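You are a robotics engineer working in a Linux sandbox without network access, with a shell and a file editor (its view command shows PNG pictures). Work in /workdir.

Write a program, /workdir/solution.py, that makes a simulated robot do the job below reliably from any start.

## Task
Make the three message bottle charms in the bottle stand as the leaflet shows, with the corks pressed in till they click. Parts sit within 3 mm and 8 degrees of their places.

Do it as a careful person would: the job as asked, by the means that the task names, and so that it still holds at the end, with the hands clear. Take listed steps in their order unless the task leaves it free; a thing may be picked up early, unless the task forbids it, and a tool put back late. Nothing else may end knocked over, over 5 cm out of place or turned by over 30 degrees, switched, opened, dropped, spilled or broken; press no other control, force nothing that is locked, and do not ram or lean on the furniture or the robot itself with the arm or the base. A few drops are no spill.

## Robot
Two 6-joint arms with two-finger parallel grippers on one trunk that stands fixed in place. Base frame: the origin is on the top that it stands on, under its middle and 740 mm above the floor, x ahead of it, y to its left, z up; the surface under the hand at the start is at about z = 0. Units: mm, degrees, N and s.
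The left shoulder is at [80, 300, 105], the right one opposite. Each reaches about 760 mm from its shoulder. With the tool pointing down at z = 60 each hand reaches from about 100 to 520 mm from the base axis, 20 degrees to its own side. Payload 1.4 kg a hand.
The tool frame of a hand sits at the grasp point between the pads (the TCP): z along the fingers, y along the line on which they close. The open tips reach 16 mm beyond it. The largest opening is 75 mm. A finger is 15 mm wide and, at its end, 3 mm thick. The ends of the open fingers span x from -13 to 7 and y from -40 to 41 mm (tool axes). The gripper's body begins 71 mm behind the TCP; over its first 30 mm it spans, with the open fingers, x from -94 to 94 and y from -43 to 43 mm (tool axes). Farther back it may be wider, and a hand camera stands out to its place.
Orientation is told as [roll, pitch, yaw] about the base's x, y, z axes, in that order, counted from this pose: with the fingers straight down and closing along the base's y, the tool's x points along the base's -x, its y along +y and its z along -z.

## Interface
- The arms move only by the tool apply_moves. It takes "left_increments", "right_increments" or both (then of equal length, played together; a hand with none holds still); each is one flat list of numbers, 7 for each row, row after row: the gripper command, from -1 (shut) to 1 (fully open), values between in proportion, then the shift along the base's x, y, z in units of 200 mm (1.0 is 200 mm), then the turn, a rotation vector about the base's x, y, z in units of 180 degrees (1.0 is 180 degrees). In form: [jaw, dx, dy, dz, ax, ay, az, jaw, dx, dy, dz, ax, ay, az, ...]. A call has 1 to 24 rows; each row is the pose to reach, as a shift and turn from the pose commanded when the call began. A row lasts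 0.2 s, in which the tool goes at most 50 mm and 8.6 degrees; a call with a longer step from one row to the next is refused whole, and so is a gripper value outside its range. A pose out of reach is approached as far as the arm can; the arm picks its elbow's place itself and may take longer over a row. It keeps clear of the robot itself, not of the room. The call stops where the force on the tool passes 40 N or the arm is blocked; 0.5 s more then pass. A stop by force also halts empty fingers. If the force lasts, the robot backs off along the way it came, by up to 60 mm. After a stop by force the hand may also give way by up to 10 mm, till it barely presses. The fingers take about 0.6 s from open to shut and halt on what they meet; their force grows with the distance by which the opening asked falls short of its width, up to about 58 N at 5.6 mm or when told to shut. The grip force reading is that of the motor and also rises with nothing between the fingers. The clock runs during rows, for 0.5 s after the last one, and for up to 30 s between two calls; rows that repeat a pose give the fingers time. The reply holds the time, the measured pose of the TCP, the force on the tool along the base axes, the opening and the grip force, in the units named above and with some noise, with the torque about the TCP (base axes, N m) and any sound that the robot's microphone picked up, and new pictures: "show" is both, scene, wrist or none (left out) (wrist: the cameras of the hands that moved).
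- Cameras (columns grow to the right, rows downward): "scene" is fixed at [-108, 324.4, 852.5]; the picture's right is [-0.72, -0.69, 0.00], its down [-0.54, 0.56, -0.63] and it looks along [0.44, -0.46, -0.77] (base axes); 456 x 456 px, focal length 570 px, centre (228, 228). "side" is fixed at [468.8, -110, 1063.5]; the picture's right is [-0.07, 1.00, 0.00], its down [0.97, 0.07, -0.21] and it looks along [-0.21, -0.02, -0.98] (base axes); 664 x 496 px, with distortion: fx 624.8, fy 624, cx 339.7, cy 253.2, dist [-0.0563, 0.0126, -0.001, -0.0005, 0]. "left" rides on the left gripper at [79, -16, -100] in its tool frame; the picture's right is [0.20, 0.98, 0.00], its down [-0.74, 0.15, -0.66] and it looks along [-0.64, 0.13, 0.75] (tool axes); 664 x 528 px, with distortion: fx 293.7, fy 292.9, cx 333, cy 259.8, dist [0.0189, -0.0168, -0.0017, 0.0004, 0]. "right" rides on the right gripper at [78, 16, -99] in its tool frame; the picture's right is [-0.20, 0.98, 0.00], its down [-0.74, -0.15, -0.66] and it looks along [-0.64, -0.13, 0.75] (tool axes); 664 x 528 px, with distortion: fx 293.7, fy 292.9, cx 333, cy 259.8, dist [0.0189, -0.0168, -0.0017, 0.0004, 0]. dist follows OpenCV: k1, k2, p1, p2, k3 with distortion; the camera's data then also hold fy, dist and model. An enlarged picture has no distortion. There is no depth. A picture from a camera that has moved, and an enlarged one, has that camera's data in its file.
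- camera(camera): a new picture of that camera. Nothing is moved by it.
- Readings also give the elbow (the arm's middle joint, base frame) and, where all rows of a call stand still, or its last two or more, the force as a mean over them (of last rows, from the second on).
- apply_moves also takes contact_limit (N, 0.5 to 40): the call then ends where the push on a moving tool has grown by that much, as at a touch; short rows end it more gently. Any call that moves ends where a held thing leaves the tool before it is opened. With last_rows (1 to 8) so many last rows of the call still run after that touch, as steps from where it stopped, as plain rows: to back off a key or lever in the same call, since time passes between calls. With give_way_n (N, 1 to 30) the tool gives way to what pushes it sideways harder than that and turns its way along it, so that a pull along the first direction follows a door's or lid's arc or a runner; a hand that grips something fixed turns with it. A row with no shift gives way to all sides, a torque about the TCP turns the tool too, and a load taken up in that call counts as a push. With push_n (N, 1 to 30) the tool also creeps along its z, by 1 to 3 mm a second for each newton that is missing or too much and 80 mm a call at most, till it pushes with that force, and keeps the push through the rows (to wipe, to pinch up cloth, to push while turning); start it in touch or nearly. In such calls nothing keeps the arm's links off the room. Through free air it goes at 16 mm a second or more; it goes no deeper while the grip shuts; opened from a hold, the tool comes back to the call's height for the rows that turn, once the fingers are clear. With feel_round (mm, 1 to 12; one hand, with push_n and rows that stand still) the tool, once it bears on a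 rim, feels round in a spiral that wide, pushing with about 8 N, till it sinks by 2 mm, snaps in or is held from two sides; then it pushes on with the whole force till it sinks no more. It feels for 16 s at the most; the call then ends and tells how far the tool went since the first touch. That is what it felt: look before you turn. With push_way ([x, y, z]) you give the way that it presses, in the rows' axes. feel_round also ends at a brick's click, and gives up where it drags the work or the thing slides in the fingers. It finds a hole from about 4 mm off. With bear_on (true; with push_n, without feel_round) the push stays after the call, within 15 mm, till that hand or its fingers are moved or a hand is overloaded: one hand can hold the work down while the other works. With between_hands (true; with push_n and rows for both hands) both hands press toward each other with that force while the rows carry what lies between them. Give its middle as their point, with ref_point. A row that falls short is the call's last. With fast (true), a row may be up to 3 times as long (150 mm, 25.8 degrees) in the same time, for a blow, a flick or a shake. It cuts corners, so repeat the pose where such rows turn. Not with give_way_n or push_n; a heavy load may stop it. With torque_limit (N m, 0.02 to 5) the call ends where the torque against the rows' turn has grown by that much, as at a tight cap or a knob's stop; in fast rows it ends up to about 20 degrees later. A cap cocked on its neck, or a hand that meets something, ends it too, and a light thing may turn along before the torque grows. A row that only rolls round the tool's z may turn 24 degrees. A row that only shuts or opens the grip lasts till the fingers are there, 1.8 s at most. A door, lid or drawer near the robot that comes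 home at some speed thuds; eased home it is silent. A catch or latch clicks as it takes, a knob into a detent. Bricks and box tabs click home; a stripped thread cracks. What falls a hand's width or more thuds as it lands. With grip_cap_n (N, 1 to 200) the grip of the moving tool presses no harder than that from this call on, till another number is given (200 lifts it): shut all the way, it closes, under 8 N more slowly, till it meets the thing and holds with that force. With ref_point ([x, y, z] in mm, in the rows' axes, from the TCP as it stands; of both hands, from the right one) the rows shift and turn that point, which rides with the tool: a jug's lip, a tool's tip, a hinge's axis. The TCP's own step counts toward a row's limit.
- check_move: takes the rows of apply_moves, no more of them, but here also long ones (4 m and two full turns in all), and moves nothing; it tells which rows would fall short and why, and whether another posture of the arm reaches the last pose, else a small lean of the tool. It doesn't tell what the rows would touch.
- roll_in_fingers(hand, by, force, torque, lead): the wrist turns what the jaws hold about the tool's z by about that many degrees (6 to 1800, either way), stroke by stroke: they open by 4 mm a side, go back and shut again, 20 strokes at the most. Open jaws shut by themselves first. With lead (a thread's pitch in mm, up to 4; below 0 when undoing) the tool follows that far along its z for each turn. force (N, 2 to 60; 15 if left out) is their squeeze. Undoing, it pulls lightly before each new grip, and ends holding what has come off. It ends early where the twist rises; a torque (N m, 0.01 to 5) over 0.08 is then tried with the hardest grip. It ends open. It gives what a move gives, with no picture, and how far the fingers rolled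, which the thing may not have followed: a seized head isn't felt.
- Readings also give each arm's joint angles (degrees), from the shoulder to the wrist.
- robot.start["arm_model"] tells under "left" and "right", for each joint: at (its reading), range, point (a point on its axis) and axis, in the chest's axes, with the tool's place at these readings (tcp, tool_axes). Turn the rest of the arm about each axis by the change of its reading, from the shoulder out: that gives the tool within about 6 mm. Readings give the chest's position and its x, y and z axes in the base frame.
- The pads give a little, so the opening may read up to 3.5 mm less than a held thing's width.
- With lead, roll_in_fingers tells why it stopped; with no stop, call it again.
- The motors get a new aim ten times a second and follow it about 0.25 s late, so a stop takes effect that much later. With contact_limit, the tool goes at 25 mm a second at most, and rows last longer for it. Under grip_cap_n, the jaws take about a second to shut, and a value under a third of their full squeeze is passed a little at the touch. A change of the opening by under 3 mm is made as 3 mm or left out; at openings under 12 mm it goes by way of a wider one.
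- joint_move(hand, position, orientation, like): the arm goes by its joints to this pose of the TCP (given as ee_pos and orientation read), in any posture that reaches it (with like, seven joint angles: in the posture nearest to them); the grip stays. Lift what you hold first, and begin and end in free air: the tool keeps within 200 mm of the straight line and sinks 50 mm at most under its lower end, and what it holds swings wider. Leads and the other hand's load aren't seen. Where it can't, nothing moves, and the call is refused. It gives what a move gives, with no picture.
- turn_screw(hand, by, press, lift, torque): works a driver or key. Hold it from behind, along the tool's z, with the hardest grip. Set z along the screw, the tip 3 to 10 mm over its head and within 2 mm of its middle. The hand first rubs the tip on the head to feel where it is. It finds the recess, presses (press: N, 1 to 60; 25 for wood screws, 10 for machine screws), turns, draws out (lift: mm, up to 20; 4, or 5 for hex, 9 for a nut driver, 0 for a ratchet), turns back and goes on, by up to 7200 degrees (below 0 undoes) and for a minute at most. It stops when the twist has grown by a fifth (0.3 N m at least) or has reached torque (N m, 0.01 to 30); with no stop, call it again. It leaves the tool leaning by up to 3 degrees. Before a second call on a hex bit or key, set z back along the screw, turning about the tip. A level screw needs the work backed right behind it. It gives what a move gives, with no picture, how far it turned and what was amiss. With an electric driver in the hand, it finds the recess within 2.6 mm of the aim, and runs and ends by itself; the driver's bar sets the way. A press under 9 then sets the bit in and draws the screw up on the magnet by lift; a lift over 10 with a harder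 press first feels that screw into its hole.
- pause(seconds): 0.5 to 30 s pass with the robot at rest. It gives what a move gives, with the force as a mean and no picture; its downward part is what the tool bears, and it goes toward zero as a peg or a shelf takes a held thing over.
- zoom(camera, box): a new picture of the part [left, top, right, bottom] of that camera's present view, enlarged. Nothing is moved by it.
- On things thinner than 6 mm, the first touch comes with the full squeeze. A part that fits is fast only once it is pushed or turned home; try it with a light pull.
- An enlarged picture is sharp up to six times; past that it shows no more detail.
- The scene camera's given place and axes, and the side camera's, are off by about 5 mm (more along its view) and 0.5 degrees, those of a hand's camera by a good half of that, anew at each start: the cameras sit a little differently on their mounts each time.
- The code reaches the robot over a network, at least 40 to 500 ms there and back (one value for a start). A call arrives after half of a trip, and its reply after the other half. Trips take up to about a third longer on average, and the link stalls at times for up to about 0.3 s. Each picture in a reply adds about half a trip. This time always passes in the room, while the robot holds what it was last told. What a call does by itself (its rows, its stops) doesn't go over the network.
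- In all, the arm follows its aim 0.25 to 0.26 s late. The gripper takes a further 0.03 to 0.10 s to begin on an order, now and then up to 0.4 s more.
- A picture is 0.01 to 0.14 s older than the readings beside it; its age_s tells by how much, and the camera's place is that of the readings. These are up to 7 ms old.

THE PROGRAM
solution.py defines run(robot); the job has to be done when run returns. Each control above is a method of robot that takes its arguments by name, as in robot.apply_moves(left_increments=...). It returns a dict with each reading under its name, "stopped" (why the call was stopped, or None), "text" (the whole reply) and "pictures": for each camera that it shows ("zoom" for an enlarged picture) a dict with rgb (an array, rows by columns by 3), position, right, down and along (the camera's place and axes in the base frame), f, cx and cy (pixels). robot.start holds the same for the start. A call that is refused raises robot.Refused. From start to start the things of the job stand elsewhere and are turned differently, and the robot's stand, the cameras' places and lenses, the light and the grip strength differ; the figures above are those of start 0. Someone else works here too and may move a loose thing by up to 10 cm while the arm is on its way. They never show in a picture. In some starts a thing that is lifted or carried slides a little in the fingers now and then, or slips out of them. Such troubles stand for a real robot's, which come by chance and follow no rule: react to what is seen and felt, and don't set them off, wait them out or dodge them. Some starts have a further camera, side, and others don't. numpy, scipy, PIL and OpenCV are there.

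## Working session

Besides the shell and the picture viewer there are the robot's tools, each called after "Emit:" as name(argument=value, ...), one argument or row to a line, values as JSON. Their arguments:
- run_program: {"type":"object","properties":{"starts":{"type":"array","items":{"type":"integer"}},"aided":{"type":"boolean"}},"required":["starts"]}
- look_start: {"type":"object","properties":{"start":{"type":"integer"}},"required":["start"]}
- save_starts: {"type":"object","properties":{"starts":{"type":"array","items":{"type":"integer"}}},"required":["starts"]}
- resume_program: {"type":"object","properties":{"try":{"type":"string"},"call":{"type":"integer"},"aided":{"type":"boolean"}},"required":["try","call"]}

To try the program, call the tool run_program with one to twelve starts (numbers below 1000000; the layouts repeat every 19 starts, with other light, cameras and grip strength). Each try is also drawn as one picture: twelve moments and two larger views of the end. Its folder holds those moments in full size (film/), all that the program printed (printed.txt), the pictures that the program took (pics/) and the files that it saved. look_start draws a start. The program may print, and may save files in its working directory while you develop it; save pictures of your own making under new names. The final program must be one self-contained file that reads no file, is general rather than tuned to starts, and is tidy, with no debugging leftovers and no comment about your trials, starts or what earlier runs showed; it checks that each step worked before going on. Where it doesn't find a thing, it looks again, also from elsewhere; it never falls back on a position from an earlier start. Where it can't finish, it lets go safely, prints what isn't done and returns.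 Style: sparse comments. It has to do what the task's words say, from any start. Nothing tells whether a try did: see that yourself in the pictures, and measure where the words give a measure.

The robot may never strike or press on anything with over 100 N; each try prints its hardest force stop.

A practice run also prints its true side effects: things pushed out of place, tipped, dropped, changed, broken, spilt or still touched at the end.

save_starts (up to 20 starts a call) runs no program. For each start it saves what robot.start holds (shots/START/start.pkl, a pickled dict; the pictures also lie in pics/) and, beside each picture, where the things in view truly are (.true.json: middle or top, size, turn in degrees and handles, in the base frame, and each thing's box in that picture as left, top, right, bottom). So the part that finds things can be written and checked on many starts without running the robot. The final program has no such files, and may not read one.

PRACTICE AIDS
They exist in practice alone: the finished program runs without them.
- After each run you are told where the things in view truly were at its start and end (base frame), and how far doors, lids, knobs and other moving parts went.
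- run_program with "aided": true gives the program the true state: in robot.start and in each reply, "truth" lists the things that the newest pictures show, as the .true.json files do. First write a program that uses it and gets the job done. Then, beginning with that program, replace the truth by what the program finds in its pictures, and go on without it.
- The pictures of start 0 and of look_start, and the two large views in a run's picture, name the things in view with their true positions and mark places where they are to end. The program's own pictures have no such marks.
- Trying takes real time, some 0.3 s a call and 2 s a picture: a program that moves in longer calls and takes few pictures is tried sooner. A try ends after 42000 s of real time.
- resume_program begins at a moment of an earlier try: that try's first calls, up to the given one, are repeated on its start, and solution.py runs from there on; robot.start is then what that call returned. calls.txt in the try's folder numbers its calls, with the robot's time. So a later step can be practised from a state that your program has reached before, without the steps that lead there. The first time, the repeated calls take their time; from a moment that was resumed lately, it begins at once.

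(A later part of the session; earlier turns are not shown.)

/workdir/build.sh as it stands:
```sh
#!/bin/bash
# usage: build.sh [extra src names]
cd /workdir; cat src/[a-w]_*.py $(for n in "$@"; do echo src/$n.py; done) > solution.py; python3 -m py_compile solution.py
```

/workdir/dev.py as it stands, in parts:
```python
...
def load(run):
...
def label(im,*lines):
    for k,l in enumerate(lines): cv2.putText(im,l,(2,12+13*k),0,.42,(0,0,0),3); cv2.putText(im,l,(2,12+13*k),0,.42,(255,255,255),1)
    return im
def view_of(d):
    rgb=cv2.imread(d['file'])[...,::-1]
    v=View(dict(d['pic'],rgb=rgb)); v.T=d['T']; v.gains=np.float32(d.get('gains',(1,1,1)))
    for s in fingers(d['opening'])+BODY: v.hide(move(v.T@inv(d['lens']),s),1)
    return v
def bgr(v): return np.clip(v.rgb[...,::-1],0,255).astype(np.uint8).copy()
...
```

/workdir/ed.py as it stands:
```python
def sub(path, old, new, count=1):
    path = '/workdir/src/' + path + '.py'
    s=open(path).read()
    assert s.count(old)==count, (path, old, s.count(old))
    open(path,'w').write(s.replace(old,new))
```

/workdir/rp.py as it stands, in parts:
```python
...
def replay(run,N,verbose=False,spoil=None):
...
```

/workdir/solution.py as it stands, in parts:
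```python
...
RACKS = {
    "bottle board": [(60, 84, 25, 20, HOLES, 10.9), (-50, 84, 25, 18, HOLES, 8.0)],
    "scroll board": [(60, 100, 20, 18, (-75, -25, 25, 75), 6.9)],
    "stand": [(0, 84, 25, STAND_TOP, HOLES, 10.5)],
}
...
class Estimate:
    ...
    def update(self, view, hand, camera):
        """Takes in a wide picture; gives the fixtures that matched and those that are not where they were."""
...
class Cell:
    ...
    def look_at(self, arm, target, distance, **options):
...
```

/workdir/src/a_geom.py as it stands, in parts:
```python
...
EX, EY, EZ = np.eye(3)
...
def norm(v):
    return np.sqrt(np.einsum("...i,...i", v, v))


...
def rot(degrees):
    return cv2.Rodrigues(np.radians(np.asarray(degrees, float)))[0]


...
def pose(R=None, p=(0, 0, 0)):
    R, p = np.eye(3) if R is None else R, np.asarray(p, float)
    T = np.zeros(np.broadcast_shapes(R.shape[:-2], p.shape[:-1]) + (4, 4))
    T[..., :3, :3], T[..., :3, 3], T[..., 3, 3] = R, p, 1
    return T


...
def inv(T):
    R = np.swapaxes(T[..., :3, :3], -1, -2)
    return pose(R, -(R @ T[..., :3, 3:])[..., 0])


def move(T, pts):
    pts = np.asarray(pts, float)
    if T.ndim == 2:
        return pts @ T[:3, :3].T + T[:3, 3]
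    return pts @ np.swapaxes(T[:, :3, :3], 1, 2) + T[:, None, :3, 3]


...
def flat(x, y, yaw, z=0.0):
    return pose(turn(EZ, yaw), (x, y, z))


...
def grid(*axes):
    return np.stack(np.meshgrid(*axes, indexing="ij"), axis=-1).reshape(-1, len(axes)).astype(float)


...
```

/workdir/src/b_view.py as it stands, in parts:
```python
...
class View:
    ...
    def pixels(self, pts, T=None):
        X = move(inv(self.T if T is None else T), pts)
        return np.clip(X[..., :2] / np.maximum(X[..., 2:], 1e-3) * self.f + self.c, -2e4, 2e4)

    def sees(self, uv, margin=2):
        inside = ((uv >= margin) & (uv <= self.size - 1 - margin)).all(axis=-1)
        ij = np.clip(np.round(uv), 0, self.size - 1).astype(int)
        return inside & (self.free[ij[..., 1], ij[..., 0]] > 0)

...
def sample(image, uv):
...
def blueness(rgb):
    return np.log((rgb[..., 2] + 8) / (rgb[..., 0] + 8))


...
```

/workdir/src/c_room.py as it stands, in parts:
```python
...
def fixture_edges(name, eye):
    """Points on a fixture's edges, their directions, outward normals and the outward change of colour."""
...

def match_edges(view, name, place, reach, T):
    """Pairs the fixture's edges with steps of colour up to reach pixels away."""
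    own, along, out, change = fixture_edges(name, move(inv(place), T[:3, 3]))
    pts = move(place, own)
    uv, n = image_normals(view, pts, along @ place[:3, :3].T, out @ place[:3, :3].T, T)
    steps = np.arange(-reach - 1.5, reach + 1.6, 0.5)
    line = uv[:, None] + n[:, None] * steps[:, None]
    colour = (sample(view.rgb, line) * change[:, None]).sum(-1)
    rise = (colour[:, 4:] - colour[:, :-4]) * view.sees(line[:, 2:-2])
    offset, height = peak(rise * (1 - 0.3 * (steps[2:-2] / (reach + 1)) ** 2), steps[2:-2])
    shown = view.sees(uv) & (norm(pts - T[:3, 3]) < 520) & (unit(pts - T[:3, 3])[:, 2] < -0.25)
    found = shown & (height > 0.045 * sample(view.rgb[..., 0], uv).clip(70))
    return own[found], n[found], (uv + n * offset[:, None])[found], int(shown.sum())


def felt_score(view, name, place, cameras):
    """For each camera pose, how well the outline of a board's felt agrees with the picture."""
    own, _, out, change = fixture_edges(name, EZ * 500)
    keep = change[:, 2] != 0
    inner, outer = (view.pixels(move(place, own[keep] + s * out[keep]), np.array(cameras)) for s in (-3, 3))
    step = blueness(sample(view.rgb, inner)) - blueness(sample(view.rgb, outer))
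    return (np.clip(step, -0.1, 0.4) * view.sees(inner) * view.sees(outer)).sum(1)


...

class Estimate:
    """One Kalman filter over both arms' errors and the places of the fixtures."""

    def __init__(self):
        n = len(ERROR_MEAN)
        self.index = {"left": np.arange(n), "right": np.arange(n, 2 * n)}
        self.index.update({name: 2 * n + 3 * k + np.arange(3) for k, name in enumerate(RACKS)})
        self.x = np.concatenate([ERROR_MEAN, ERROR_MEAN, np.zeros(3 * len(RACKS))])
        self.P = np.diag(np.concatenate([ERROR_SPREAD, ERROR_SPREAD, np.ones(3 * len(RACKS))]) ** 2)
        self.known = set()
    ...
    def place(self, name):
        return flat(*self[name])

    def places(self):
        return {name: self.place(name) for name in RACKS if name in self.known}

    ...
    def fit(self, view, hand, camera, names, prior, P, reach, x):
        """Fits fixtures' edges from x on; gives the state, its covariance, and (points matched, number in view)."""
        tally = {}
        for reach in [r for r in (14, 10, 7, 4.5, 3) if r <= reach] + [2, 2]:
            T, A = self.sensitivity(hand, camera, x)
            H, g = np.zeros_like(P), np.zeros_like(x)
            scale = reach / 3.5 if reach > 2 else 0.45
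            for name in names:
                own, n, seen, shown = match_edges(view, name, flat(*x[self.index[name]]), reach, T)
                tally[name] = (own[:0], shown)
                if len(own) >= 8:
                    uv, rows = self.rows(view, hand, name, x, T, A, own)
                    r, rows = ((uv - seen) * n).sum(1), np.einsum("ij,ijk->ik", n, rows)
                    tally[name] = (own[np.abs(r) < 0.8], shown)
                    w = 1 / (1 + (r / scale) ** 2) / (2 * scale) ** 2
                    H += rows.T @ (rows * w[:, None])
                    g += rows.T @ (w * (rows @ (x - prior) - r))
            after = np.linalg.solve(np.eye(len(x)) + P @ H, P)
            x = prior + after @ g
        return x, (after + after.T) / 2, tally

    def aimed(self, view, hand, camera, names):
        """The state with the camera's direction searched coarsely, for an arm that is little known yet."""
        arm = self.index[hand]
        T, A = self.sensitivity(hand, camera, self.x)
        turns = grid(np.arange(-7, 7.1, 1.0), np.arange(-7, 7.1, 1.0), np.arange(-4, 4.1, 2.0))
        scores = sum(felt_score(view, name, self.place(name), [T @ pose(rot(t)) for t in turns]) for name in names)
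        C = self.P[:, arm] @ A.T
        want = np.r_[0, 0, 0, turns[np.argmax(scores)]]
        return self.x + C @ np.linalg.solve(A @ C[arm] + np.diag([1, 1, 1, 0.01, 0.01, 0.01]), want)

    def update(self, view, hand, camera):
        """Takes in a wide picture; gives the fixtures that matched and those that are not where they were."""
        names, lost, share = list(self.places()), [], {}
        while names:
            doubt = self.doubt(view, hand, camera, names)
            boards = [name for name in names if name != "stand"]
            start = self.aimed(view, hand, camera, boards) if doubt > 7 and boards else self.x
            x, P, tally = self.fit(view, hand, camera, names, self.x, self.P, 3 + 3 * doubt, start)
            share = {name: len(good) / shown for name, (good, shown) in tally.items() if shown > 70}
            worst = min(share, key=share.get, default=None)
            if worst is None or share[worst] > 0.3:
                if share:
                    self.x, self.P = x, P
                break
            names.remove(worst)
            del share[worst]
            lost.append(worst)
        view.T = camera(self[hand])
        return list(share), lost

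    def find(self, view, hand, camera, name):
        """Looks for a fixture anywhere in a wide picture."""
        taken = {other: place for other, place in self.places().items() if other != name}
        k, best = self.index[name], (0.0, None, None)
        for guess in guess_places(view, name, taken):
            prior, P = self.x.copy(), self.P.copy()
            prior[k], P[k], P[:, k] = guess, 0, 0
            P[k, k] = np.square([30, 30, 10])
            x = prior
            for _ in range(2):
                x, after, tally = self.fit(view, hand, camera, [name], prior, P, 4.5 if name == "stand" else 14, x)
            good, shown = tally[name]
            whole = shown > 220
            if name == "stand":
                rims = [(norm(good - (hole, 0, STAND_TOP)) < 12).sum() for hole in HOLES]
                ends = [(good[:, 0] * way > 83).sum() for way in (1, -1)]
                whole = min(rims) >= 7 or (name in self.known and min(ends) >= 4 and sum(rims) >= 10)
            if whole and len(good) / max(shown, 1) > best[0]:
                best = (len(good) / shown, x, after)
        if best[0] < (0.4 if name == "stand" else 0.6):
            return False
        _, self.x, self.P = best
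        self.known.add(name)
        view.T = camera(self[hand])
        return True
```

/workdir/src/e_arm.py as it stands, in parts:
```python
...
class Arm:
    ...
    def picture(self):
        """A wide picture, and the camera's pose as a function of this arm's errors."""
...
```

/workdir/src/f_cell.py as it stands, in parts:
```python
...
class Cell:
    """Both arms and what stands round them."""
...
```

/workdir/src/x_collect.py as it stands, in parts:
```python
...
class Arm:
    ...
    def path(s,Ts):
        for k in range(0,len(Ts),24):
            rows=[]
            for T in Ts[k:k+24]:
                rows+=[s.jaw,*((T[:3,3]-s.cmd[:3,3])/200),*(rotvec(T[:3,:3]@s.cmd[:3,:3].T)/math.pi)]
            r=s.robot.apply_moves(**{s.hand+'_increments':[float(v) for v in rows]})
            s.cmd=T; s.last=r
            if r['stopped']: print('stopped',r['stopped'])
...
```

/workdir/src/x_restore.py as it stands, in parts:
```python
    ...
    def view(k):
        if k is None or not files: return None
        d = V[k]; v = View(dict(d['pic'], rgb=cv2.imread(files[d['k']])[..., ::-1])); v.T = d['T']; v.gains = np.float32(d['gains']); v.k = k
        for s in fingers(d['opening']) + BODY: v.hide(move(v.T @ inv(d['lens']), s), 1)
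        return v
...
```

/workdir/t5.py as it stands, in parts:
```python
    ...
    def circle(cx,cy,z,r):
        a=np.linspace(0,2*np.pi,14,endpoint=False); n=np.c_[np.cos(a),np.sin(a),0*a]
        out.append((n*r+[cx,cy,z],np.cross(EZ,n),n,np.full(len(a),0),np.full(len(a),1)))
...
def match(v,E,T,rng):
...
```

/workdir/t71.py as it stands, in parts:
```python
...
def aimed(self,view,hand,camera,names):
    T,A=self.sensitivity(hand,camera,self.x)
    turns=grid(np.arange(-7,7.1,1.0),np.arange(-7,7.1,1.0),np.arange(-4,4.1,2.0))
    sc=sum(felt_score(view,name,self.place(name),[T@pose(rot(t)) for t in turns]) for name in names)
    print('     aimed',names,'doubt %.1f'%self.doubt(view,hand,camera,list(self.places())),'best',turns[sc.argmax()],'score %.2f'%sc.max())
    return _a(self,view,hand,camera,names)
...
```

```bash
cd /workdir && cat ed.py && python3 - <<'E'
from ed import sub
sub('c_room','''def match_edges(view, name, place, reach, T):
    """Pairs the fixture's edges with steps of colour up to reach pixels away."""
''','''def match_edges(view, name, place, reach, T):
    """Pairs the fixture's edges with steps of colour up to reach pixels away; also gives the normals of those shown."""
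''')
sub('c_room','''    return own[found], n[found], (uv + n * offset[:, None])[found], int(shown.sum())


def felt_score(view, name, place, cameras):
    """For each camera pose, how well the outline of a board's felt agrees with the picture."""
    own, _, out, change = fixture_edges(name, EZ * 500)
    keep = change[:, 2] != 0
    inner, outer = (view.pixels(move(place, own[keep] + s * out[keep]), np.array(cameras)) for s in (-3, 3))
    step = blueness(sample(view.rgb, inner)) - blueness(sample(view.rgb, outer))
    return (np.clip(step, -0.1, 0.4) * view.sees(inner) * view.sees(outer)).sum(1)
''','''    return own[found], n[found], (uv + n * offset[:, None])[found], out[found], out[shown]


def matched_share(matched, shown):
    """The share of edges that matched, by their normals; low if those facing along x or along y did not."""
    ways = [[((np.abs(out[:, 0]) > 0.6) == lengthwise).sum() for out in (matched, shown)] for lengthwise in (0, 1)]
    return min([len(matched) / max(len(shown), 1)] + [3 * good / due for good, due in ways if due >= 20])


def rough_score(view, name, place, cameras):
    """For each camera pose, how well the stand's edges or the outline of a board's felt agree with the picture."""
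    own, _, out, change = fixture_edges(name, EZ * 500)
    keep = (change[:, 2] != 0) | (name == "stand")
    inner, outer = (view.pixels(move(place, own[keep] + s * out[keep]), np.array(cameras)) for s in (-3, 3))
    step = (np.log((sample(view.rgb, outer) + 8) / (sample(view.rgb, inner) + 8)) * change[keep]).sum(-1)
    return (np.clip(step, -0.1, 0.4) * view.sees(inner) * view.sees(outer)).sum(1)
''')
sub('c_room','''gives the state, its covariance, and (points matched, number in view)."""''','''gives the state, its covariance and a tally for each fixture."""''')
sub('c_room','''                own, n, seen, shown = match_edges(view, name, flat(*x[self.index[name]]), reach, T)
                tally[name] = (own[:0], shown)
''','''                own, n, seen, out, shown = match_edges(view, name, flat(*x[self.index[name]]), reach, T)
                tally[name] = Tally(own[:0], len(shown), 0.0)
''')
sub('c_room','''                    tally[name] = (own[np.abs(r) < 0.8], shown)
''','''                    good = np.abs(r) < 0.8
                    tally[name] = Tally(own[good], len(shown), matched_share(out[good], shown))
''')
sub('c_room','''        scores = sum(felt_score(view, name, self.place(name), [T @ pose(rot(t)) for t in turns]) for name in names)
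''','''        cameras = [T @ pose(rot(t)) for t in turns]
        scores = sum(rough_score(view, name, self.place(name), cameras) for name in names) - 0.06 * norm(turns) ** 2
''')
sub('c_room','''            boards = [name for name in names if name != "stand"]
            start = self.aimed(view, hand, camera, boards) if doubt > 7 and boards else self.x
            x, P, tally = self.fit(view, hand, camera, names, self.x, self.P, 3 + 3 * doubt, start)
            share = {name: len(good) / shown for name, (good, shown) in tally.items() if shown > 70}
''','''            starts = [self.x, self.aimed(view, hand, camera, names)] if doubt > 7 else [self.x]
            fits = [self.fit(view, hand, camera, names, self.x, self.P, 3 + 3 * doubt, start) for start in starts]
            x, P, tally = max(fits, key=lambda fit: sum(row.share * row.shown for row in fit[2].values()))
            share = {name: row.share for name, row in tally.items() if row.shown > 70}
''')
sub('c_room','''            good, shown = tally[name]
''','''            good, shown, share = tally[name]
''')
sub('c_room','''            if whole and len(good) / max(shown, 1) > best[0]:
                best = (len(good) / shown, x, after)
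''','''            if whole and share > best[0]:
                best = (share, x, after)
''')
sub('c_room','''class Estimate:
''','''Tally = collections.namedtuple("Tally", "good shown share")


class Estimate:
''')
E
export OMP_NUM_THREADS=1; python3 rp.py 14 056_start609; (time python3 rp.py 12 '05[5-7]_*') 2>&1 | tail -20
```

```text
def sub(path, old, new, count=1):
    path = '/workdir/src/' + path + '.py'
    s=open(path).read()
    assert s.count(old)==count, (path, old, s.count(old))
    open(path,'w').write(s.replace(old,new))
0 right ['scr', 'sta']  {'scr': (150, 154, 151, 158), 'sta': (40, 52, 131, 131)}  inno [4.32 3.71] 2.5s
1 right ['scr', 'sta']  {'scr': (85, 85, 94, 96), 'sta': (50, 51, 83, 140)}  inno [6.53 0.59] 0.7s
2 right ['sta', 'bot']  {'bot': (227, 232, 305, 308), 'sta': (23, 26, 80, 89)}  inno [10.58  2.07] 0.7s
3 right ['scr', 'sta']  {'scr': (90, 90, 136, 141), 'sta': (49, 52, 119, 134)}  inno [1.27 0.26] 0.1s
4 right ['bot', 'scr', 'sta']  {'bot': (111, 111, 161, 161), 'scr': (39, 39, 47, 47), 'sta': (54, 54, 100, 100)}  inno [1.29 0.28] 0.1s
5 right ['scr']  {'scr': (118, 123, 137, 142)}  inno [1.63 0.36] 0.1s
6 left ['bot', 'sta']  {'bot': (213, 223, 279, 281), 'sta': (48, 66, 121, 141)}  inno [13.62  1.95] 0.3s
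7 left ['bot', 'sta']  {'bot': (217, 226, 244, 251), 'sta': (27, 40, 31, 68)}  inno [2.96 0.24] 0.3s
8 left ['bot']  {'bot': (213, 221, 283, 283)}  inno [3.1  0.42] 0.1s
9 left ['bot']  {'bot': (202, 210, 294, 298)}  inno [2.1 0.3] 0.1s
10 right ['scr']  {'scr': (169, 172, 162, 175)}  inno [1.06 0.24] 0.1s
11 right ['bot', 'scr']  {'bot': (55, 55, 62, 62), 'scr': (144, 148, 166, 179)}  inno [1.33 0.26] 0.1s
12 right ['bot', 'scr', 'sta']  {'bot': (132, 135, 190, 190), 'scr': (58, 58, 64, 70), 'sta': (49, 52, 81, 84)}  inno [1.44 0.23] 0.1s
13 left ['bot']  {'bot': (200, 203, 290, 291)}  inno [0.43 0.06] 0.1s
{'scroll board': array([ 348.67, -455.79,  -90.32]), 'stand': array([ 310.11, -200.35,  -90.35]), 'bottle board': array([350.35,  32.05, -92.47])}
runs 36 odd 0 odd late 0

real	1m45.104s
user	3m24.214s
sys	0m1.719s
```

```bash
cd /workdir && export OMP_NUM_THREADS=1; (echo NEW all; python3 rp.py 12 '02[5-9]_*' '03*' '041*'; for s in 1 2; do echo NEW spoil $s; SPOIL="($s*1000,1.2)" python3 rp.py 12 '05[5-7]_*'; done; echo OLD spoil; OLD=1 SPOIL="(1000,1.2)" python3 rp.py 12 '05[5-7]_*') 2>&1 | cut -c1-260 > /tmp/rp1.txt; cat /tmp/rp1.txt
```

```text
NEW all
026_start51 none
027_start63 none
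027_start64 none
027_start67 none
027_start68 none
027_start69 none
027_start70 none
027_start71 none
027_start73 none
027_start74 none
027_start75 none
028_start68 none
029_start76 none
029_start77 none
029_start78 none
029_start79 none
029_start80 none
029_start81 none
029_start82 none
029_start83 none
029_start84 none
029_start85 none
029_start86 none
029_start87 none
030_start88 none
030_start89 none
030_start90 none
030_start91 none
030_start92 none
030_start93 none
030_start94 none
032_start90 none
runs 26 odd 0 odd late 0
NEW spoil 1
055_start507 3 [(1, [], ['sta'])]
055_start545 3 [(3, ['bot', 'scr', 'sta'], ['bot', 'scr', 'sta']), (4, ['scr'], ['bot', 'scr', 'sta']), (5, [], ['scr']), (6, [], ['scr']), (7, [], ['scr']), (8, [], ['scr']), (9, ['scr'], ['scr']), (10, ['bot', 'sta'], ['bot', 'sta']), (11, ['bot', 'scr'], ['
056_start609 3 [(6, ['sta'], []), (7, ['sta'], ['sta']), (8, [], ['sta']), (9, [], ['sta']), (10, [], ['sta']), (11, ['bot'], ['bot', 'sta'])]
runs 36 odd 3 odd late 2
NEW spoil 2
055_start412 3 [(2, ['bot', 'sta'], ['bot', 'sta']), (3, ['bot', 'scr', 'sta'], ['bot', 'scr', 'sta']), (4, ['scr'], ['bot', 'scr', 'sta']), (5, [], ['scr']), (6, [], ['scr']), (7, [], ['scr']), (8, [], ['scr']), (9, ['scr'], ['scr']), (10, ['bot', 'scr'], ['b
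055_start583 3 [(5, ['bot'], ['bot', 'sta']), (6, [], ['sta']), (7, [], ['sta']), (8, [], ['sta']), (9, [], ['sta'])]
056_start609 3 [(2, ['sta'], [])]
057_start619 3 [(1, ['scr'], ['scr']), (2, [], ['scr'])]
057_start620 3 [(3, ['scr'], ['scr']), (11, ['scr'], ['scr'])]
runs 36 odd 5 odd late 3
OLD spoil
055_start450 3 [(5, ['bot'], []), (6, ['bot'], []), (7, ['bot'], []), (8, ['bot'], []), (10, ['sta'], []), (11, ['sta'], [])]
055_start488 3 [(1, ['sta'], []), (3, ['scr', 'sta'], ['scr']), (4, ['scr'], ['scr']), (5, ['sta'], ['scr']), (6, [], ['scr']), (7, [], ['scr']), (8, [], ['scr']), (10, ['bot'], ['bot']), (11, ['scr', 'sta'], [])]
055_start507 3 [(1, [], ['sta'])]
055_start545 3 [(2, ['sta'], ['sta']), (3, ['scr'], ['scr']), (4, ['scr'], ['scr']), (5, [], ['scr']), (6, [], ['scr']), (7, [], ['scr']), (8, [], ['scr']), (9, ['scr'], ['scr']), (10, ['bot', 'scr', 'sta'], ['bot', 'scr', 'sta']), (11, ['bot', 'scr'], ['bot',
056_start602 3 [(1, [], ['sta'])]
056_start609 3 [(2, ['sta'], []), (4, ['scr', 'sta'], []), (5, ['scr'], []), (6, ['bot', 'sta'], ['sta']), (7, ['sta'], ['sta']), (8, ['sta'], ['sta']), (9, [], ['sta']), (10, ['scr'], ['sta']), (11, [], ['sta'])]
056_start611 3 [(5, ['bot'], []), (7, ['bot'], []), (8, ['bot'], []), (10, ['sta'], [])]
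057_start612 3 [(1, ['sta'], []), (3, ['sta'], []), (6, ['sta'], []), (10, ['scr'], []), (11, ['scr', 'sta'], [])]
057_start620 3 [(1, ['sta'], []), (4, ['scr'], ['scr']), (5, [], ['scr']), (6, [], ['scr']), (7, [], ['scr']), (8, [], ['scr']), (9, ['scr'], ['scr']), (10, ['scr', 'sta'], ['scr', 'sta']), (11, ['bot', 'scr', 'sta'], ['bot', 'scr', 'sta'])]
057_start623 3 [(2, ['sta'], ['sta'])]
runs 36 odd 10 odd late 7
```

```bash
cd /workdir && export OMP_NUM_THREADS=1; (SPOIL="(1000,1.2)" python3 rp.py 8 055_start545; SPOIL="(1000,1.2)" python3 rp.py 9 056_start609; SPOIL="(2000,1.2)" python3 rp.py 6 055_start412;SPOIL="(2000,1.2)" python3 rp.py 8 055_start583; SPOIL="(2000,1.2)" python3 rp.py 12 057_start620 ) | cut -c1-200
```

```text
0 right ['scr', 'sta']  {'scr': (133, 138, 226, 228), 'sta': (43, 66, 97, 100)}  inno [11.2  4.8] 2.4s
1 right ['sta', 'bot']  {'bot': (191, 192, 311, 311), 'sta': (17, 28, 16, 62)}  inno [24.81  3.89] 0.7s
2 right ['scr', 'sta']  {'scr': (73, 83, 105, 131), 'sta': (15, 54, 61, 141)}  inno [23.7  5.4] 0.3s
3 right [] {'bottle board', 'stand', 'scroll board'} {'bot': (8, 152, 1, 156), 'scr': (0, 45, 1, 29), 'sta': (5, 42, 1, 84)} BAD inno [0.27 0.06] 2.5s
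4 right [] {'bottle board', 'stand', 'scroll board'} {'scr': (0, 105, 1, 150)} BAD inno [1.05 0.12] 0.5s
5 left ['bot', 'sta'] {'scroll board'} {'bot': (190, 196, 280, 280), 'sta': (29, 61, 67, 97)}  inno [31.67  6.54] 0.3s
6 left ['bot'] {'scroll board'} {'bot': (161, 171, 269, 269)}  inno [1.94 0.55] 0.1s
7 left ['bot'] {'scroll board'} {'bot': (183, 188, 270, 270)}  inno [8.9  2.79] 0.3s
{'bottle board': array([224.29,  -1.09, -88.77]), 'stand': array([ 188.01, -202.24,  -88.24]), 'scroll board': array([ 236.34, -456.22,  -88.29])}
0 right ['scr', 'sta']  {'scr': (154, 158, 151, 159), 'sta': (39, 52, 131, 131)}  inno [6.09 3.03] 2.3s
1 right ['scr', 'sta']  {'scr': (88, 88, 103, 105), 'sta': (50, 51, 83, 139)}  inno [5.81 1.92] 0.7s
2 right ['sta', 'bot']  {'bot': (227, 232, 310, 314), 'sta': (20, 26, 80, 87)}  inno [11.56  1.33] 0.7s
3 right ['scr', 'sta']  {'scr': (90, 90, 137, 143), 'sta': (53, 57, 123, 142)}  inno [3.86 0.19] 0.1s
4 right ['bot', 'scr', 'sta']  {'bot': (111, 111, 161, 161), 'scr': (39, 39, 47, 47), 'sta': (54, 54, 100, 100)}  inno [2.29 0.29] 0.1s
5 right ['scr']  {'scr': (119, 124, 137, 142)}  inno [1.91 0.33] 0.1s
6 left ['sta', 'bot']  {'bot': (210, 220, 279, 281), 'sta': (9, 62, 64, 159)} BAD inno [28.27 11.44] 1.0s
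7 left ['bot'] {'stand'} {'bot': (217, 226, 244, 250), 'sta': (0, 35, 0, 41)} BAD inno [13.89  1.17] 2.0s
8 left ['bot'] {'stand'} {'bot': (213, 221, 288, 290)}  inno [5.85 0.72] 0.1s
{'scroll board': array([ 313.39, -446.5 ,  -90.11]), 'bottle board': array([367.91,  -1.79, -92.13]), 'stand': array([ 273.99, -191.04,  -90.12])}
0 right ['scr', 'sta']  {'scr': (134, 141, 225, 228), 'sta': (47, 66, 98, 100)}  inno [13.39  4.81] 2.4s
1 right ['sta', 'bot']  {'bot': (190, 191, 310, 311), 'sta': (21, 32, 24, 76)}  inno [26.38  2.61] 0.7s
2 right ['scr'] {'stand', 'bottle board'} {'bot': (2, 80, 0, 15), 'scr': (86, 91, 87, 119), 'sta': (2, 40, 14, 114)} BAD inno [26.38  6.24] 2.7s
3 right [] {'scroll board', 'stand', 'bottle board'} {'bot': (0, 148, 3, 165), 'scr': (0, 48, 1, 33), 'sta': (1, 45, 0, 86)} BAD inno [0.53 0.02] 2.6s
4 right [] {'scroll board', 'stand', 'bottle board'} {'scr': (0, 91, 3, 98)} BAD inno [0.36 0.09] 0.6s
5 left ['sta', 'bot'] {'scroll board'} {'bot': (152, 166, 293, 304), 'sta': (17, 66, 82, 100)}  inno [35.86  2.18] 1.1s
{'scroll board': array([ 251.1 , -460.41,  -87.56]), 'stand': array([ 200.1 , -207.35,  -87.62]), 'bottle board': array([229.34,  39.95, -87.99])}
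0 right ['scr', 'sta']  {'scr': (131, 136, 227, 230), 'sta': (47, 66, 96, 100)}  inno [4.88 0.87] 2.5s
1 right ['bot']  {'bot': (189, 190, 310, 310)}  inno [1.76 1.09] 0.8s
2 right ['scr', 'sta']  {'scr': (91, 91, 112, 112), 'sta': (20, 24, 57, 63)}  inno [3.35 0.58] 0.3s
3 right ['bot', 'scr', 'sta']  {'bot': (173, 175, 200, 200), 'scr': (49, 49, 25, 25), 'sta': (49, 52, 92, 92)}  inno [1.6  0.35] 0.1s
4 right ['scr']  {'scr': (112, 116, 176, 179)}  inno [1.48 0.22] 0.1s
5 left [] {'stand', 'bottle board'} {'bot': (5, 172, 12, 311)} BAD inno [0.02 0.  ] 2.7s
6 left ['bot'] {'stand'} {'bot': (162, 170, 266, 266)}  inno [34.6  12.26] 0.3s
7 left ['bot'] {'stand'} {'bot': (188, 194, 271, 271)}  inno [5.84 1.42] 0.3s
{'bottle board': array([258.49,   5.32, -89.67]), 'stand': array([ 219.95, -249.87,  -89.67]), 'scroll board': array([ 261.29, -504.96,  -89.69])}
0 right ['scr', 'sta']  {'scr': (158, 164, 163, 167), 'sta': (38, 50, 89, 89)}  inno [14.65  2.61] 2.5s
1 right ['sta', 'bot']  {'bot': (125, 131, 250, 256), 'sta': (12, 25, 18, 49)}  inno [7.44 1.6 ] 0.8s
2 right ['scr', 'sta']  {'scr': (86, 92, 169, 172), 'sta': (45, 49, 122, 123)}  inno [6.98 1.46] 0.3s
3 right ['bot', 'sta'] {'scroll board'} {'bot': (158, 161, 215, 222), 'scr': (33, 34, 0, 38), 'sta': (16, 54, 37, 100)} BAD inno [1.34 0.39] 0.6s
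4 right ['scr']  {'scr': (76, 76, 43, 43)}  inno [2.29 0.47] 0.1s
5 left ['bot', 'sta']  {'bot': (159, 219, 192, 264), 'sta': (46, 66, 71, 141)}  inno [13.15  2.52] 0.4s
6 left ['bot']  {'bot': (185, 193, 298, 299)}  inno [3.54 0.77] 0.1s
7 left ['bot', 'sta']  {'bot': (186, 206, 285, 312), 'sta': (26, 44, 29, 68)}  inno [11.43  1.86] 0.4s
8 left ['bot']  {'bot': (195, 200, 276, 280)}  inno [2.79 0.53] 0.1s
9 right ['scr']  {'scr': (158, 163, 168, 172)}  inno [1.24 0.37] 0.1s
10 right ['scr']  {'scr': (132, 143, 175, 179)}  inno [1.5  0.36] 0.1s
11 right ['bot', 'sta'] {'scroll board'} {'bot': (119, 120, 151, 157), 'scr': (49, 56, 0, 62), 'sta': (42, 51, 72, 78)} BAD inno [1.64 0.21] 2.2s
{'scroll board': array([ 346.5 , -443.94,  -90.43]), 'stand': array([ 317.62, -196.91,  -89.89]), 'bottle board': array([343.51,  66.7 , -92.25])}
```

```bash
cd /workdir && python3 - <<'E'
from ed import sub
sub('c_room','''            if worst is None or share[worst] > 0.3:
''','''            if worst is None or share[worst] > (0.5 if doubt > 7 else 0.3):
''')
sub('c_room','''        turns = grid(np.arange(-7, 7.1, 1.0), np.arange(-7, 7.1, 1.0), np.arange(-4, 4.1, 2.0))
''','''        turns = grid(np.arange(-10, 10.1, 1.0), np.arange(-10, 10.1, 1.0), np.arange(-6, 6.1, 2.0))
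''')
E
export OMP_NUM_THREADS=1; (echo NEW; python3 rp.py 12 '05[5-7]_*' '03[3-9]*' '041*'; for s in 1 2; do echo NEW spoil $s; SPOIL="($s*1000,1.2)" python3 rp.py 12 '05[5-7]_*'; done) 2>&1 | cut -c1-200 > /tmp/rp1.txt; cat /tmp/rp1.txt
```

```text
NEW
038_start131 3 [(7, [], ['sta']), (8, [], ['sta']), (9, [], ['sta']), (10, [], ['sta']), (11, [], ['sta'])]
038_start169 3 [(6, [], ['sta']), (7, [], ['sta']), (8, [], ['sta']), (9, [], ['sta']), (10, [], ['sta'])]
runs 56 odd 2 odd late 2
NEW spoil 1
055_start450 3 [(10, [], ['bot'])]
055_start488 3 [(1, [], ['sta'])]
055_start507 3 [(1, [], ['sta'])]
055_start545 3 [(1, [], ['sta'])]
056_start609 3 [(7, ['sta'], ['sta']), (8, ['sta'], ['sta']), (9, [], ['sta']), (10, [], ['sta']), (11, ['bot'], ['bot', 'sta'])]
runs 36 odd 5 odd late 2
NEW spoil 2
055_start412 3 [(1, ['sta'], ['sta'])]
055_start583 3 [(5, ['bot'], ['bot', 'sta']), (6, [], ['sta']), (7, [], ['sta']), (8, [], ['sta']), (9, [], ['sta'])]
056_start609 3 [(2, ['sta'], [])]
057_start619 3 [(1, ['scr'], ['scr']), (2, [], ['scr'])]
057_start620 3 [(1, ['sta'], ['sta'])]
runs 36 odd 5 odd late 1
```

```bash
cd /workdir && python3 - <<'E'
from ed import sub
sub('c_room','''(0.5 if doubt > 7 else 0.3):''','''(0.5 if doubt > 7 and len(share) == 1 else 0.3):''')
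sub('c_room','''        self.index.update({name: 2 * n + 3 * k + np.arange(3) for k, name in enumerate(RACKS)})
        self.x =''','''        self.index.update({name: 2 * n + 3 * k + np.arange(3) for k, name in enumerate(RACKS)})
        self.reset()

    def reset(self):
        self.x =''')
sub('f_cell','''    def map_room(self):
        """Finds the boards, the stand and the leaflet, and calibrates both arms on them."""
        views = []
        tours = {"right": [(320, -480), (300, -250), (360, -20), (340, -400), (300, -200), (330, -600)],
                 "left": [(340, 40), (380, 120), (320, -40), (360, 20)]}
        for hand, targets in tours.items():
            arm, used = self.arms[hand], []
            for k, target in enumerate(targets * 2):
                if k >= len(targets) and len(self.estimate.known) == len(RACKS):
                    break
                distance = 370 if k < 3 else 300
                view = self.look_at(arm, np.array([*target, 0.0]), distance, slant=10 * (k % 3), unlike=used)
                used.append(arm.q)
                if view is not None and view.matched:
                    views.append(view)
        missing''','''    def tour(self, skipped):
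        """Looks over the table with both hands, from some target on; gives the pictures and what failed to match."""
        views, doubted = [], set()
        for hand, targets in TOURS.items():
            arm, used = self.arms[hand], []
            for k, target in enumerate(np.roll(targets * 2, -skipped, axis=0)):
                if k >= len(targets) and len(self.estimate.known) == len(RACKS):
                    break
                distance = 370 if k < 3 else 300
                view = self.look_at(arm, np.array([*target, 0.0]), distance, slant=10 * (k % 3), unlike=used)
                used.append(arm.q)
                doubted |= self.astray
                if view is not None and view.matched:
                    views.append(view)
        return views, doubted

    def map_room(self):
        """Finds the boards, the stand and the leaflet, and calibrates both arms on them; anew if the pictures clash."""
        for skipped in (0, 2, 3):
            self.estimate.reset()
            self.astray = set()
            views, doubted = self.tour(skipped)
            if len(self.estimate.known) == len(RACKS) and doubted <= {"stand"} and not self.astray:
                break
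        missing''')
sub('f_cell','''SEARCH = (''','''TOURS = {"right": [(320, -480), (300, -250), (360, -20), (340, -400), (300, -200), (330, -600)],
         "left": [(340, 40), (380, 120), (320, -40), (360, 20)]}
SEARCH = (''')
E
./build.sh && python3 wrapl.py; cp bak/final2.py solution.py
export OMP_NUM_THREADS=1; (echo NEW; python3 rp.py 12 '05[5-7]_*' '03[3-9]*' '041*') 2>&1 | cut -c1-200
```

```text
NEW
runs 56 odd 0 odd late 0
```

```bash
cd /workdir && cat > t72.py <<'E'
from rp import *
runs=[os.path.basename(r) for r in sorted(glob.glob('runs/05[67]_*'))]
def f(r):
    rows,_=replay(r,999); new=[k for (k,b,s,m),(_,_,s0,_) in zip(rows[1:],rows) if set(s)-set(s0)]
    return r,len(rows),[(k,[x[:2] for x in rows[k][2]]) for k in new],sum(bool(s) for _,_,s,_ in rows)
with Pool(2) as p:
    for o in p.imap(f,runs): print(*o,flush=True)
E
export OMP_NUM_THREADS=1; timeout 570 python3 t72.py | cut -c1-220
```

```text
056_start600 94 [] 0
056_start601 104 [(30, ['st']), (32, ['st']), (103, ['st'])] 3
056_start602 109 [(23, ['sc'])] 5
056_start603 114 [(78, ['st'])] 5
056_start604 98 [] 0
056_start605 99 [(88, ['bo'])] 2
056_start606 102 [(81, ['bo', 'st'])] 2
056_start607 108 [(18, ['sc']), (19, ['bo', 'sc'])] 3
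056_start608 115 [(27, ['bo']), (94, ['st'])] 8
056_start609 124 [] 0
056_start610 102 [(90, ['bo'])] 2
056_start611 101 [(21, ['bo']), (30, ['bo']), (85, ['st'])] 9
057_start612 127 [(120, ['st'])] 1
057_start613 97 [(60, ['st'])] 2
057_start614 96 [] 0
057_start615 101 [(30, ['bo']), (77, ['bo']), (80, ['bo', 'sc'])] 6
057_start616 100 [] 0
057_start617 114 [(57, ['st']), (63, ['st']), (93, ['st'])] 8
057_start618 104 [(35, ['st'])] 1
057_start619 94 [] 0
057_start620 96 [(27, ['bo'])] 1
057_start621 111 [] 0
057_start622 114 [] 0
057_start623 99 [(86, ['bo', 'st'])] 5
```

```bash
cd /workdir && for r in runs/05[67]_*; do echo -n "$(basename $r) $(grep -c 'look v' $r/log.txt) $(grep -c ASTRAY $r/log.txt); "; done
```

```text
056_start600 94 0; 056_start601 104 2; 056_start602 109 0; 056_start603 114 4; 056_start604 98 0; 056_start605 99 0; 056_start606 102 0; 056_start607 108 3; 056_start608 115 0; 056_start609 124 22; 056_start610 102 0; 056_start611 101 2; 057_start612 127 15; 057_start613 97 0; 057_start614 96 0; 057_start615 101 0; 057_start616 100 0; 057_start617 114 2; 057_start618 104 0; 057_start619 94 0; 057_start620 96 0; 057_start621 111 0; 057_start622 114 0; 057_start623 99 0; 
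```

```bash
cd /workdir && export OMP_NUM_THREADS=1; sed -i "s/runs=\[os.path.basename(r) for r in sorted(glob.glob('runs\/05\[67\]_\*'))\]/runs=[os.path.basename(r) for r in sorted(glob.glob('runs\/05[67]_*')) if len(sys.argv)<2 or r[-3:] in sys.argv]/" t72.py; OLD=1 python3 t72.py 602 605 606 607 608 610 611 615 620 623; for a in "056_start602 24" "056_start605 89" "056_start608 28" "056_start610 91" "057_start615 31" "057_start620 28"; do set -- $a; python3 rp.py $2 $1 | tail -3 | head -2 | cut -c1-190; echo; done
```

```text
056_start602 109 [] 0
056_start605 99 [] 0
056_start606 102 [(81, ['bo', 'st'])] 2
056_start607 108 [(18, ['sc']), (19, ['bo', 'sc'])] 3
056_start608 115 [(94, ['st'])] 1
056_start610 102 [] 0
056_start611 101 [(21, ['bo']), (85, ['st'])] 3
057_start615 101 [(30, ['bo']), (77, ['bo'])] 6
057_start620 96 [(27, ['bo', 'st'])] 3
057_start623 99 [(86, ['st'])] 5
22 left ['bot', 'scr', 'sta']  {'bot': (65, 67, 28, 28), 'scr': (84, 95, 164, 174), 'sta': (18, 39, 36, 71)}  inno [1.9  0.14] 0.1s
23 left ['bot', 'sta'] {'scroll board'} {'bot': (61, 68, 25, 28), 'scr': (9, 82, 9, 152), 'sta': (11, 33, 33, 58)} BAD inno [0.95 0.18] 0.6s

87 left ['bot', 'sta']  {'bot': (39, 41, 41, 43), 'sta': (27, 44, 40, 70)}  inno [0.89 0.12] 0.1s
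88 left ['sta'] {'bottle board'} {'bot': (0, 34, 17, 37), 'sta': (8, 44, 38, 65)} BAD inno [0.93 0.11] 0.6s

26 right ['bot']  {'bot': (58, 66, 61, 64)}  inno [0.43 0.15] 0.1s
27 right [] {'bottle board'} {'bot': (56, 70, 2, 64)} BAD inno [0.47 0.13] 0.6s

89 left ['bot', 'sta']  {'bot': (46, 52, 43, 46), 'sta': (45, 61, 32, 136)}  inno [1.95 0.2 ] 0.1s
90 left ['sta'] {'bottle board'} {'bot': (34, 48, 0, 45), 'sta': (43, 61, 42, 119)} BAD inno [0.91 0.12] 0.5s

29 right ['bot']  {'bot': (53, 58, 58, 66)}  inno [0.75 0.12] 0.1s
30 right [] {'bottle board'} {'bot': (1, 61, 15, 68)} BAD inno [0.69 0.15] 0.5s

26 left ['bot', 'sta']  {'bot': (70, 70, 13, 13), 'sta': (32, 44, 32, 82)}  inno [2.49 0.14] 0.1s
27 left ['sta'] {'bottle board'} {'bot': (0, 61, 0, 12), 'sta': (7, 39, 27, 73)} BAD inno [1.13 0.26] 0.6s
```

```bash
cd /workdir && python3 - <<'E'
from ed import sub
sub('c_room','''            own = grid([-80, 0, 80], [0] if name == "stand" else [-100, 0, 100], [15])
''','''            own = fixture_edges(name, EZ * 500)[0][::7]
''')
E
export OMP_NUM_THREADS=1; time python3 t72.py 602 605 606 607 608 610 611 615 620 623 601 603 617 613
```

```text
056_start601 104 [(30, ['st']), (32, ['st']), (103, ['st'])] 3
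056_start602 109 [(23, ['sc'])] 5
056_start603 114 [(79, ['st'])] 4
056_start605 99 [] 0
056_start606 102 [(81, ['bo', 'st'])] 2
056_start607 108 [(18, ['sc']), (19, ['bo', 'sc'])] 3
056_start608 115 [(27, ['bo']), (94, ['st'])] 8
056_start610 102 [(90, ['bo'])] 2
056_start611 101 [(21, ['bo']), (30, ['bo']), (85, ['st'])] 9
057_start613 97 [(60, ['st'])] 2
057_start615 101 [(30, ['bo']), (77, ['bo']), (80, ['bo', 'sc'])] 6
057_start617 114 [(57, ['st']), (63, ['st']), (93, ['st'])] 4
057_start620 96 [(27, ['bo'])] 1
057_start623 99 [(86, ['bo', 'st'])] 5
real	2m3.005s
user	3m53.218s
sys	0m2.551s
```

```bash
cd /workdir && cat > t73.py <<'E'
from rp import *
import rp
cases=[('056_start602',23),('056_start607',18),('056_start608',27),('056_start610',90),('056_start611',21),('057_start615',30),('056_start606',81),('057_start617',57)]
ims=[]
_l=Cell.look
def look(self,arm):
    v=_l(self,arm); rp.last=(v,self); return v
Cell.look=look
_d=Estimate.doubt
def doubt(*a):
    r=_d(*a); rp.dd.append(round(r,1)); return r
Estimate.doubt=doubt
for run,k in cases:
    rp.dd=[]; replay(run,k+1); v,c=rp.last; im=bgr(v); d=[d for d in load(run) if d['tag']=='wide'][k]; w=view_of(d)
    for name,P in c.estimate.places().items():
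        own=fixture_edges(name,move(inv(P),v.eye))[0]
        for vv,PP,col in ((v,P,(0,0,255)),(w,d['places'][name],(0,255,0))):
            uv=vv.pixels(move(PP,own))
            for a in uv[v.sees(uv)]: cv2.circle(im,tuple(np.round(a*8).astype(int).tolist()),7,col,-1,cv2.LINE_AA,3)
    ims.append(label(im[:420],'%s %d %s doubt %s'%(run,k,c.astray,rp.dd[-3:])))
cv2.imwrite('v/a.png',np.vstack([np.hstack(ims[k:k+2]) for k in range(0,len(ims),2)]))
E
OMP_NUM_THREADS=1 python3 t73.py
```

```text
(no output)
```

View /workdir/v/a.png

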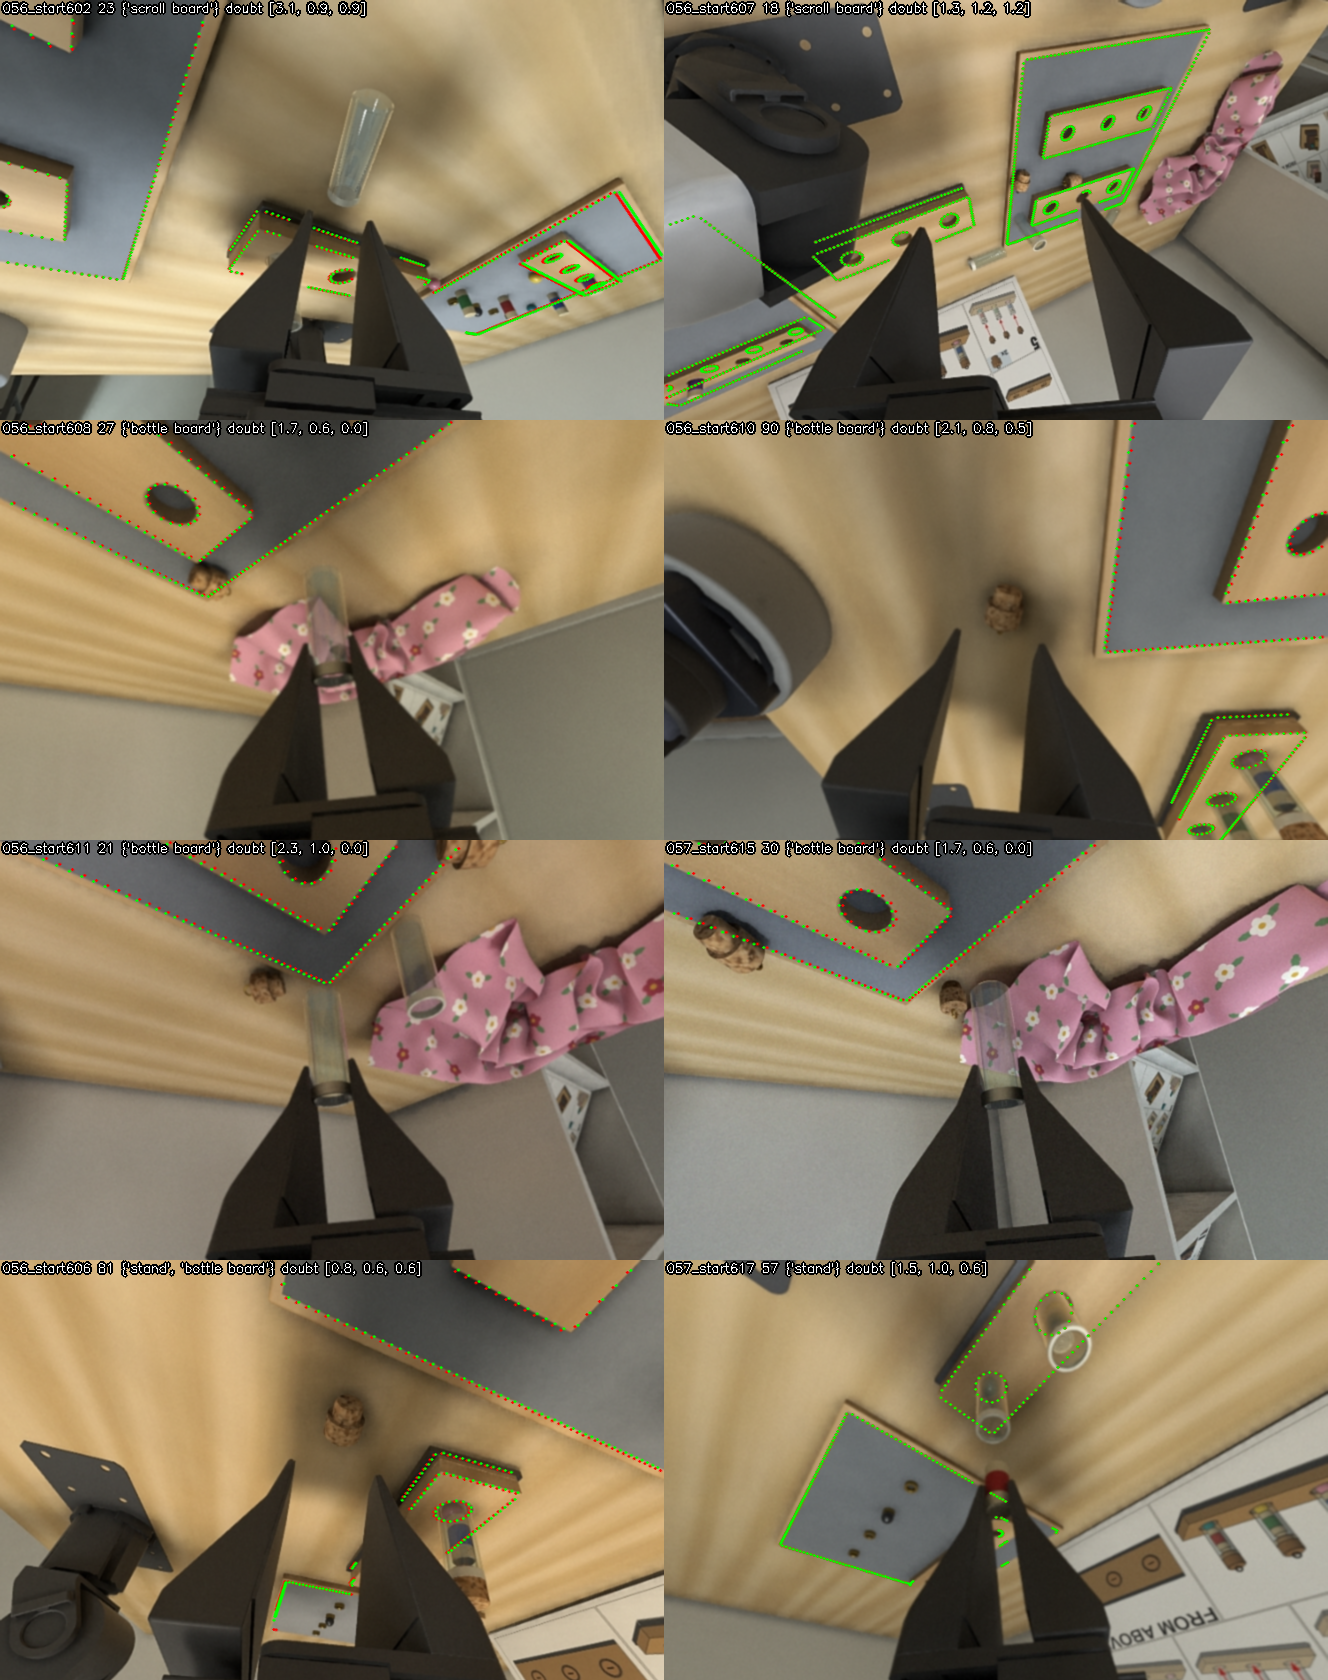

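```bash
cd /workdir && cat src/x_exp.py src/x_only.py; cat > src/x_tour.py <<'E'
_tour = Cell.tour
def tour(self, skipped):
    views, doubted = _tour(self, skipped)
    print('tour', skipped, len(views), doubted, self.astray, {n[:3]: self.estimate[n].round(1).tolist() for n in self.estimate.known})
    return views, doubted | {'bottle board'}
Cell.tour = tour
E
cp -r src bak/c13b; ./build.sh x_dev x_only x_tour
```

```text
_run = run
def run(robot):
    try: _run(Spy(robot))
    finally: say('END'); finish()

ORDER = {"bottle": [None] * 3}
```

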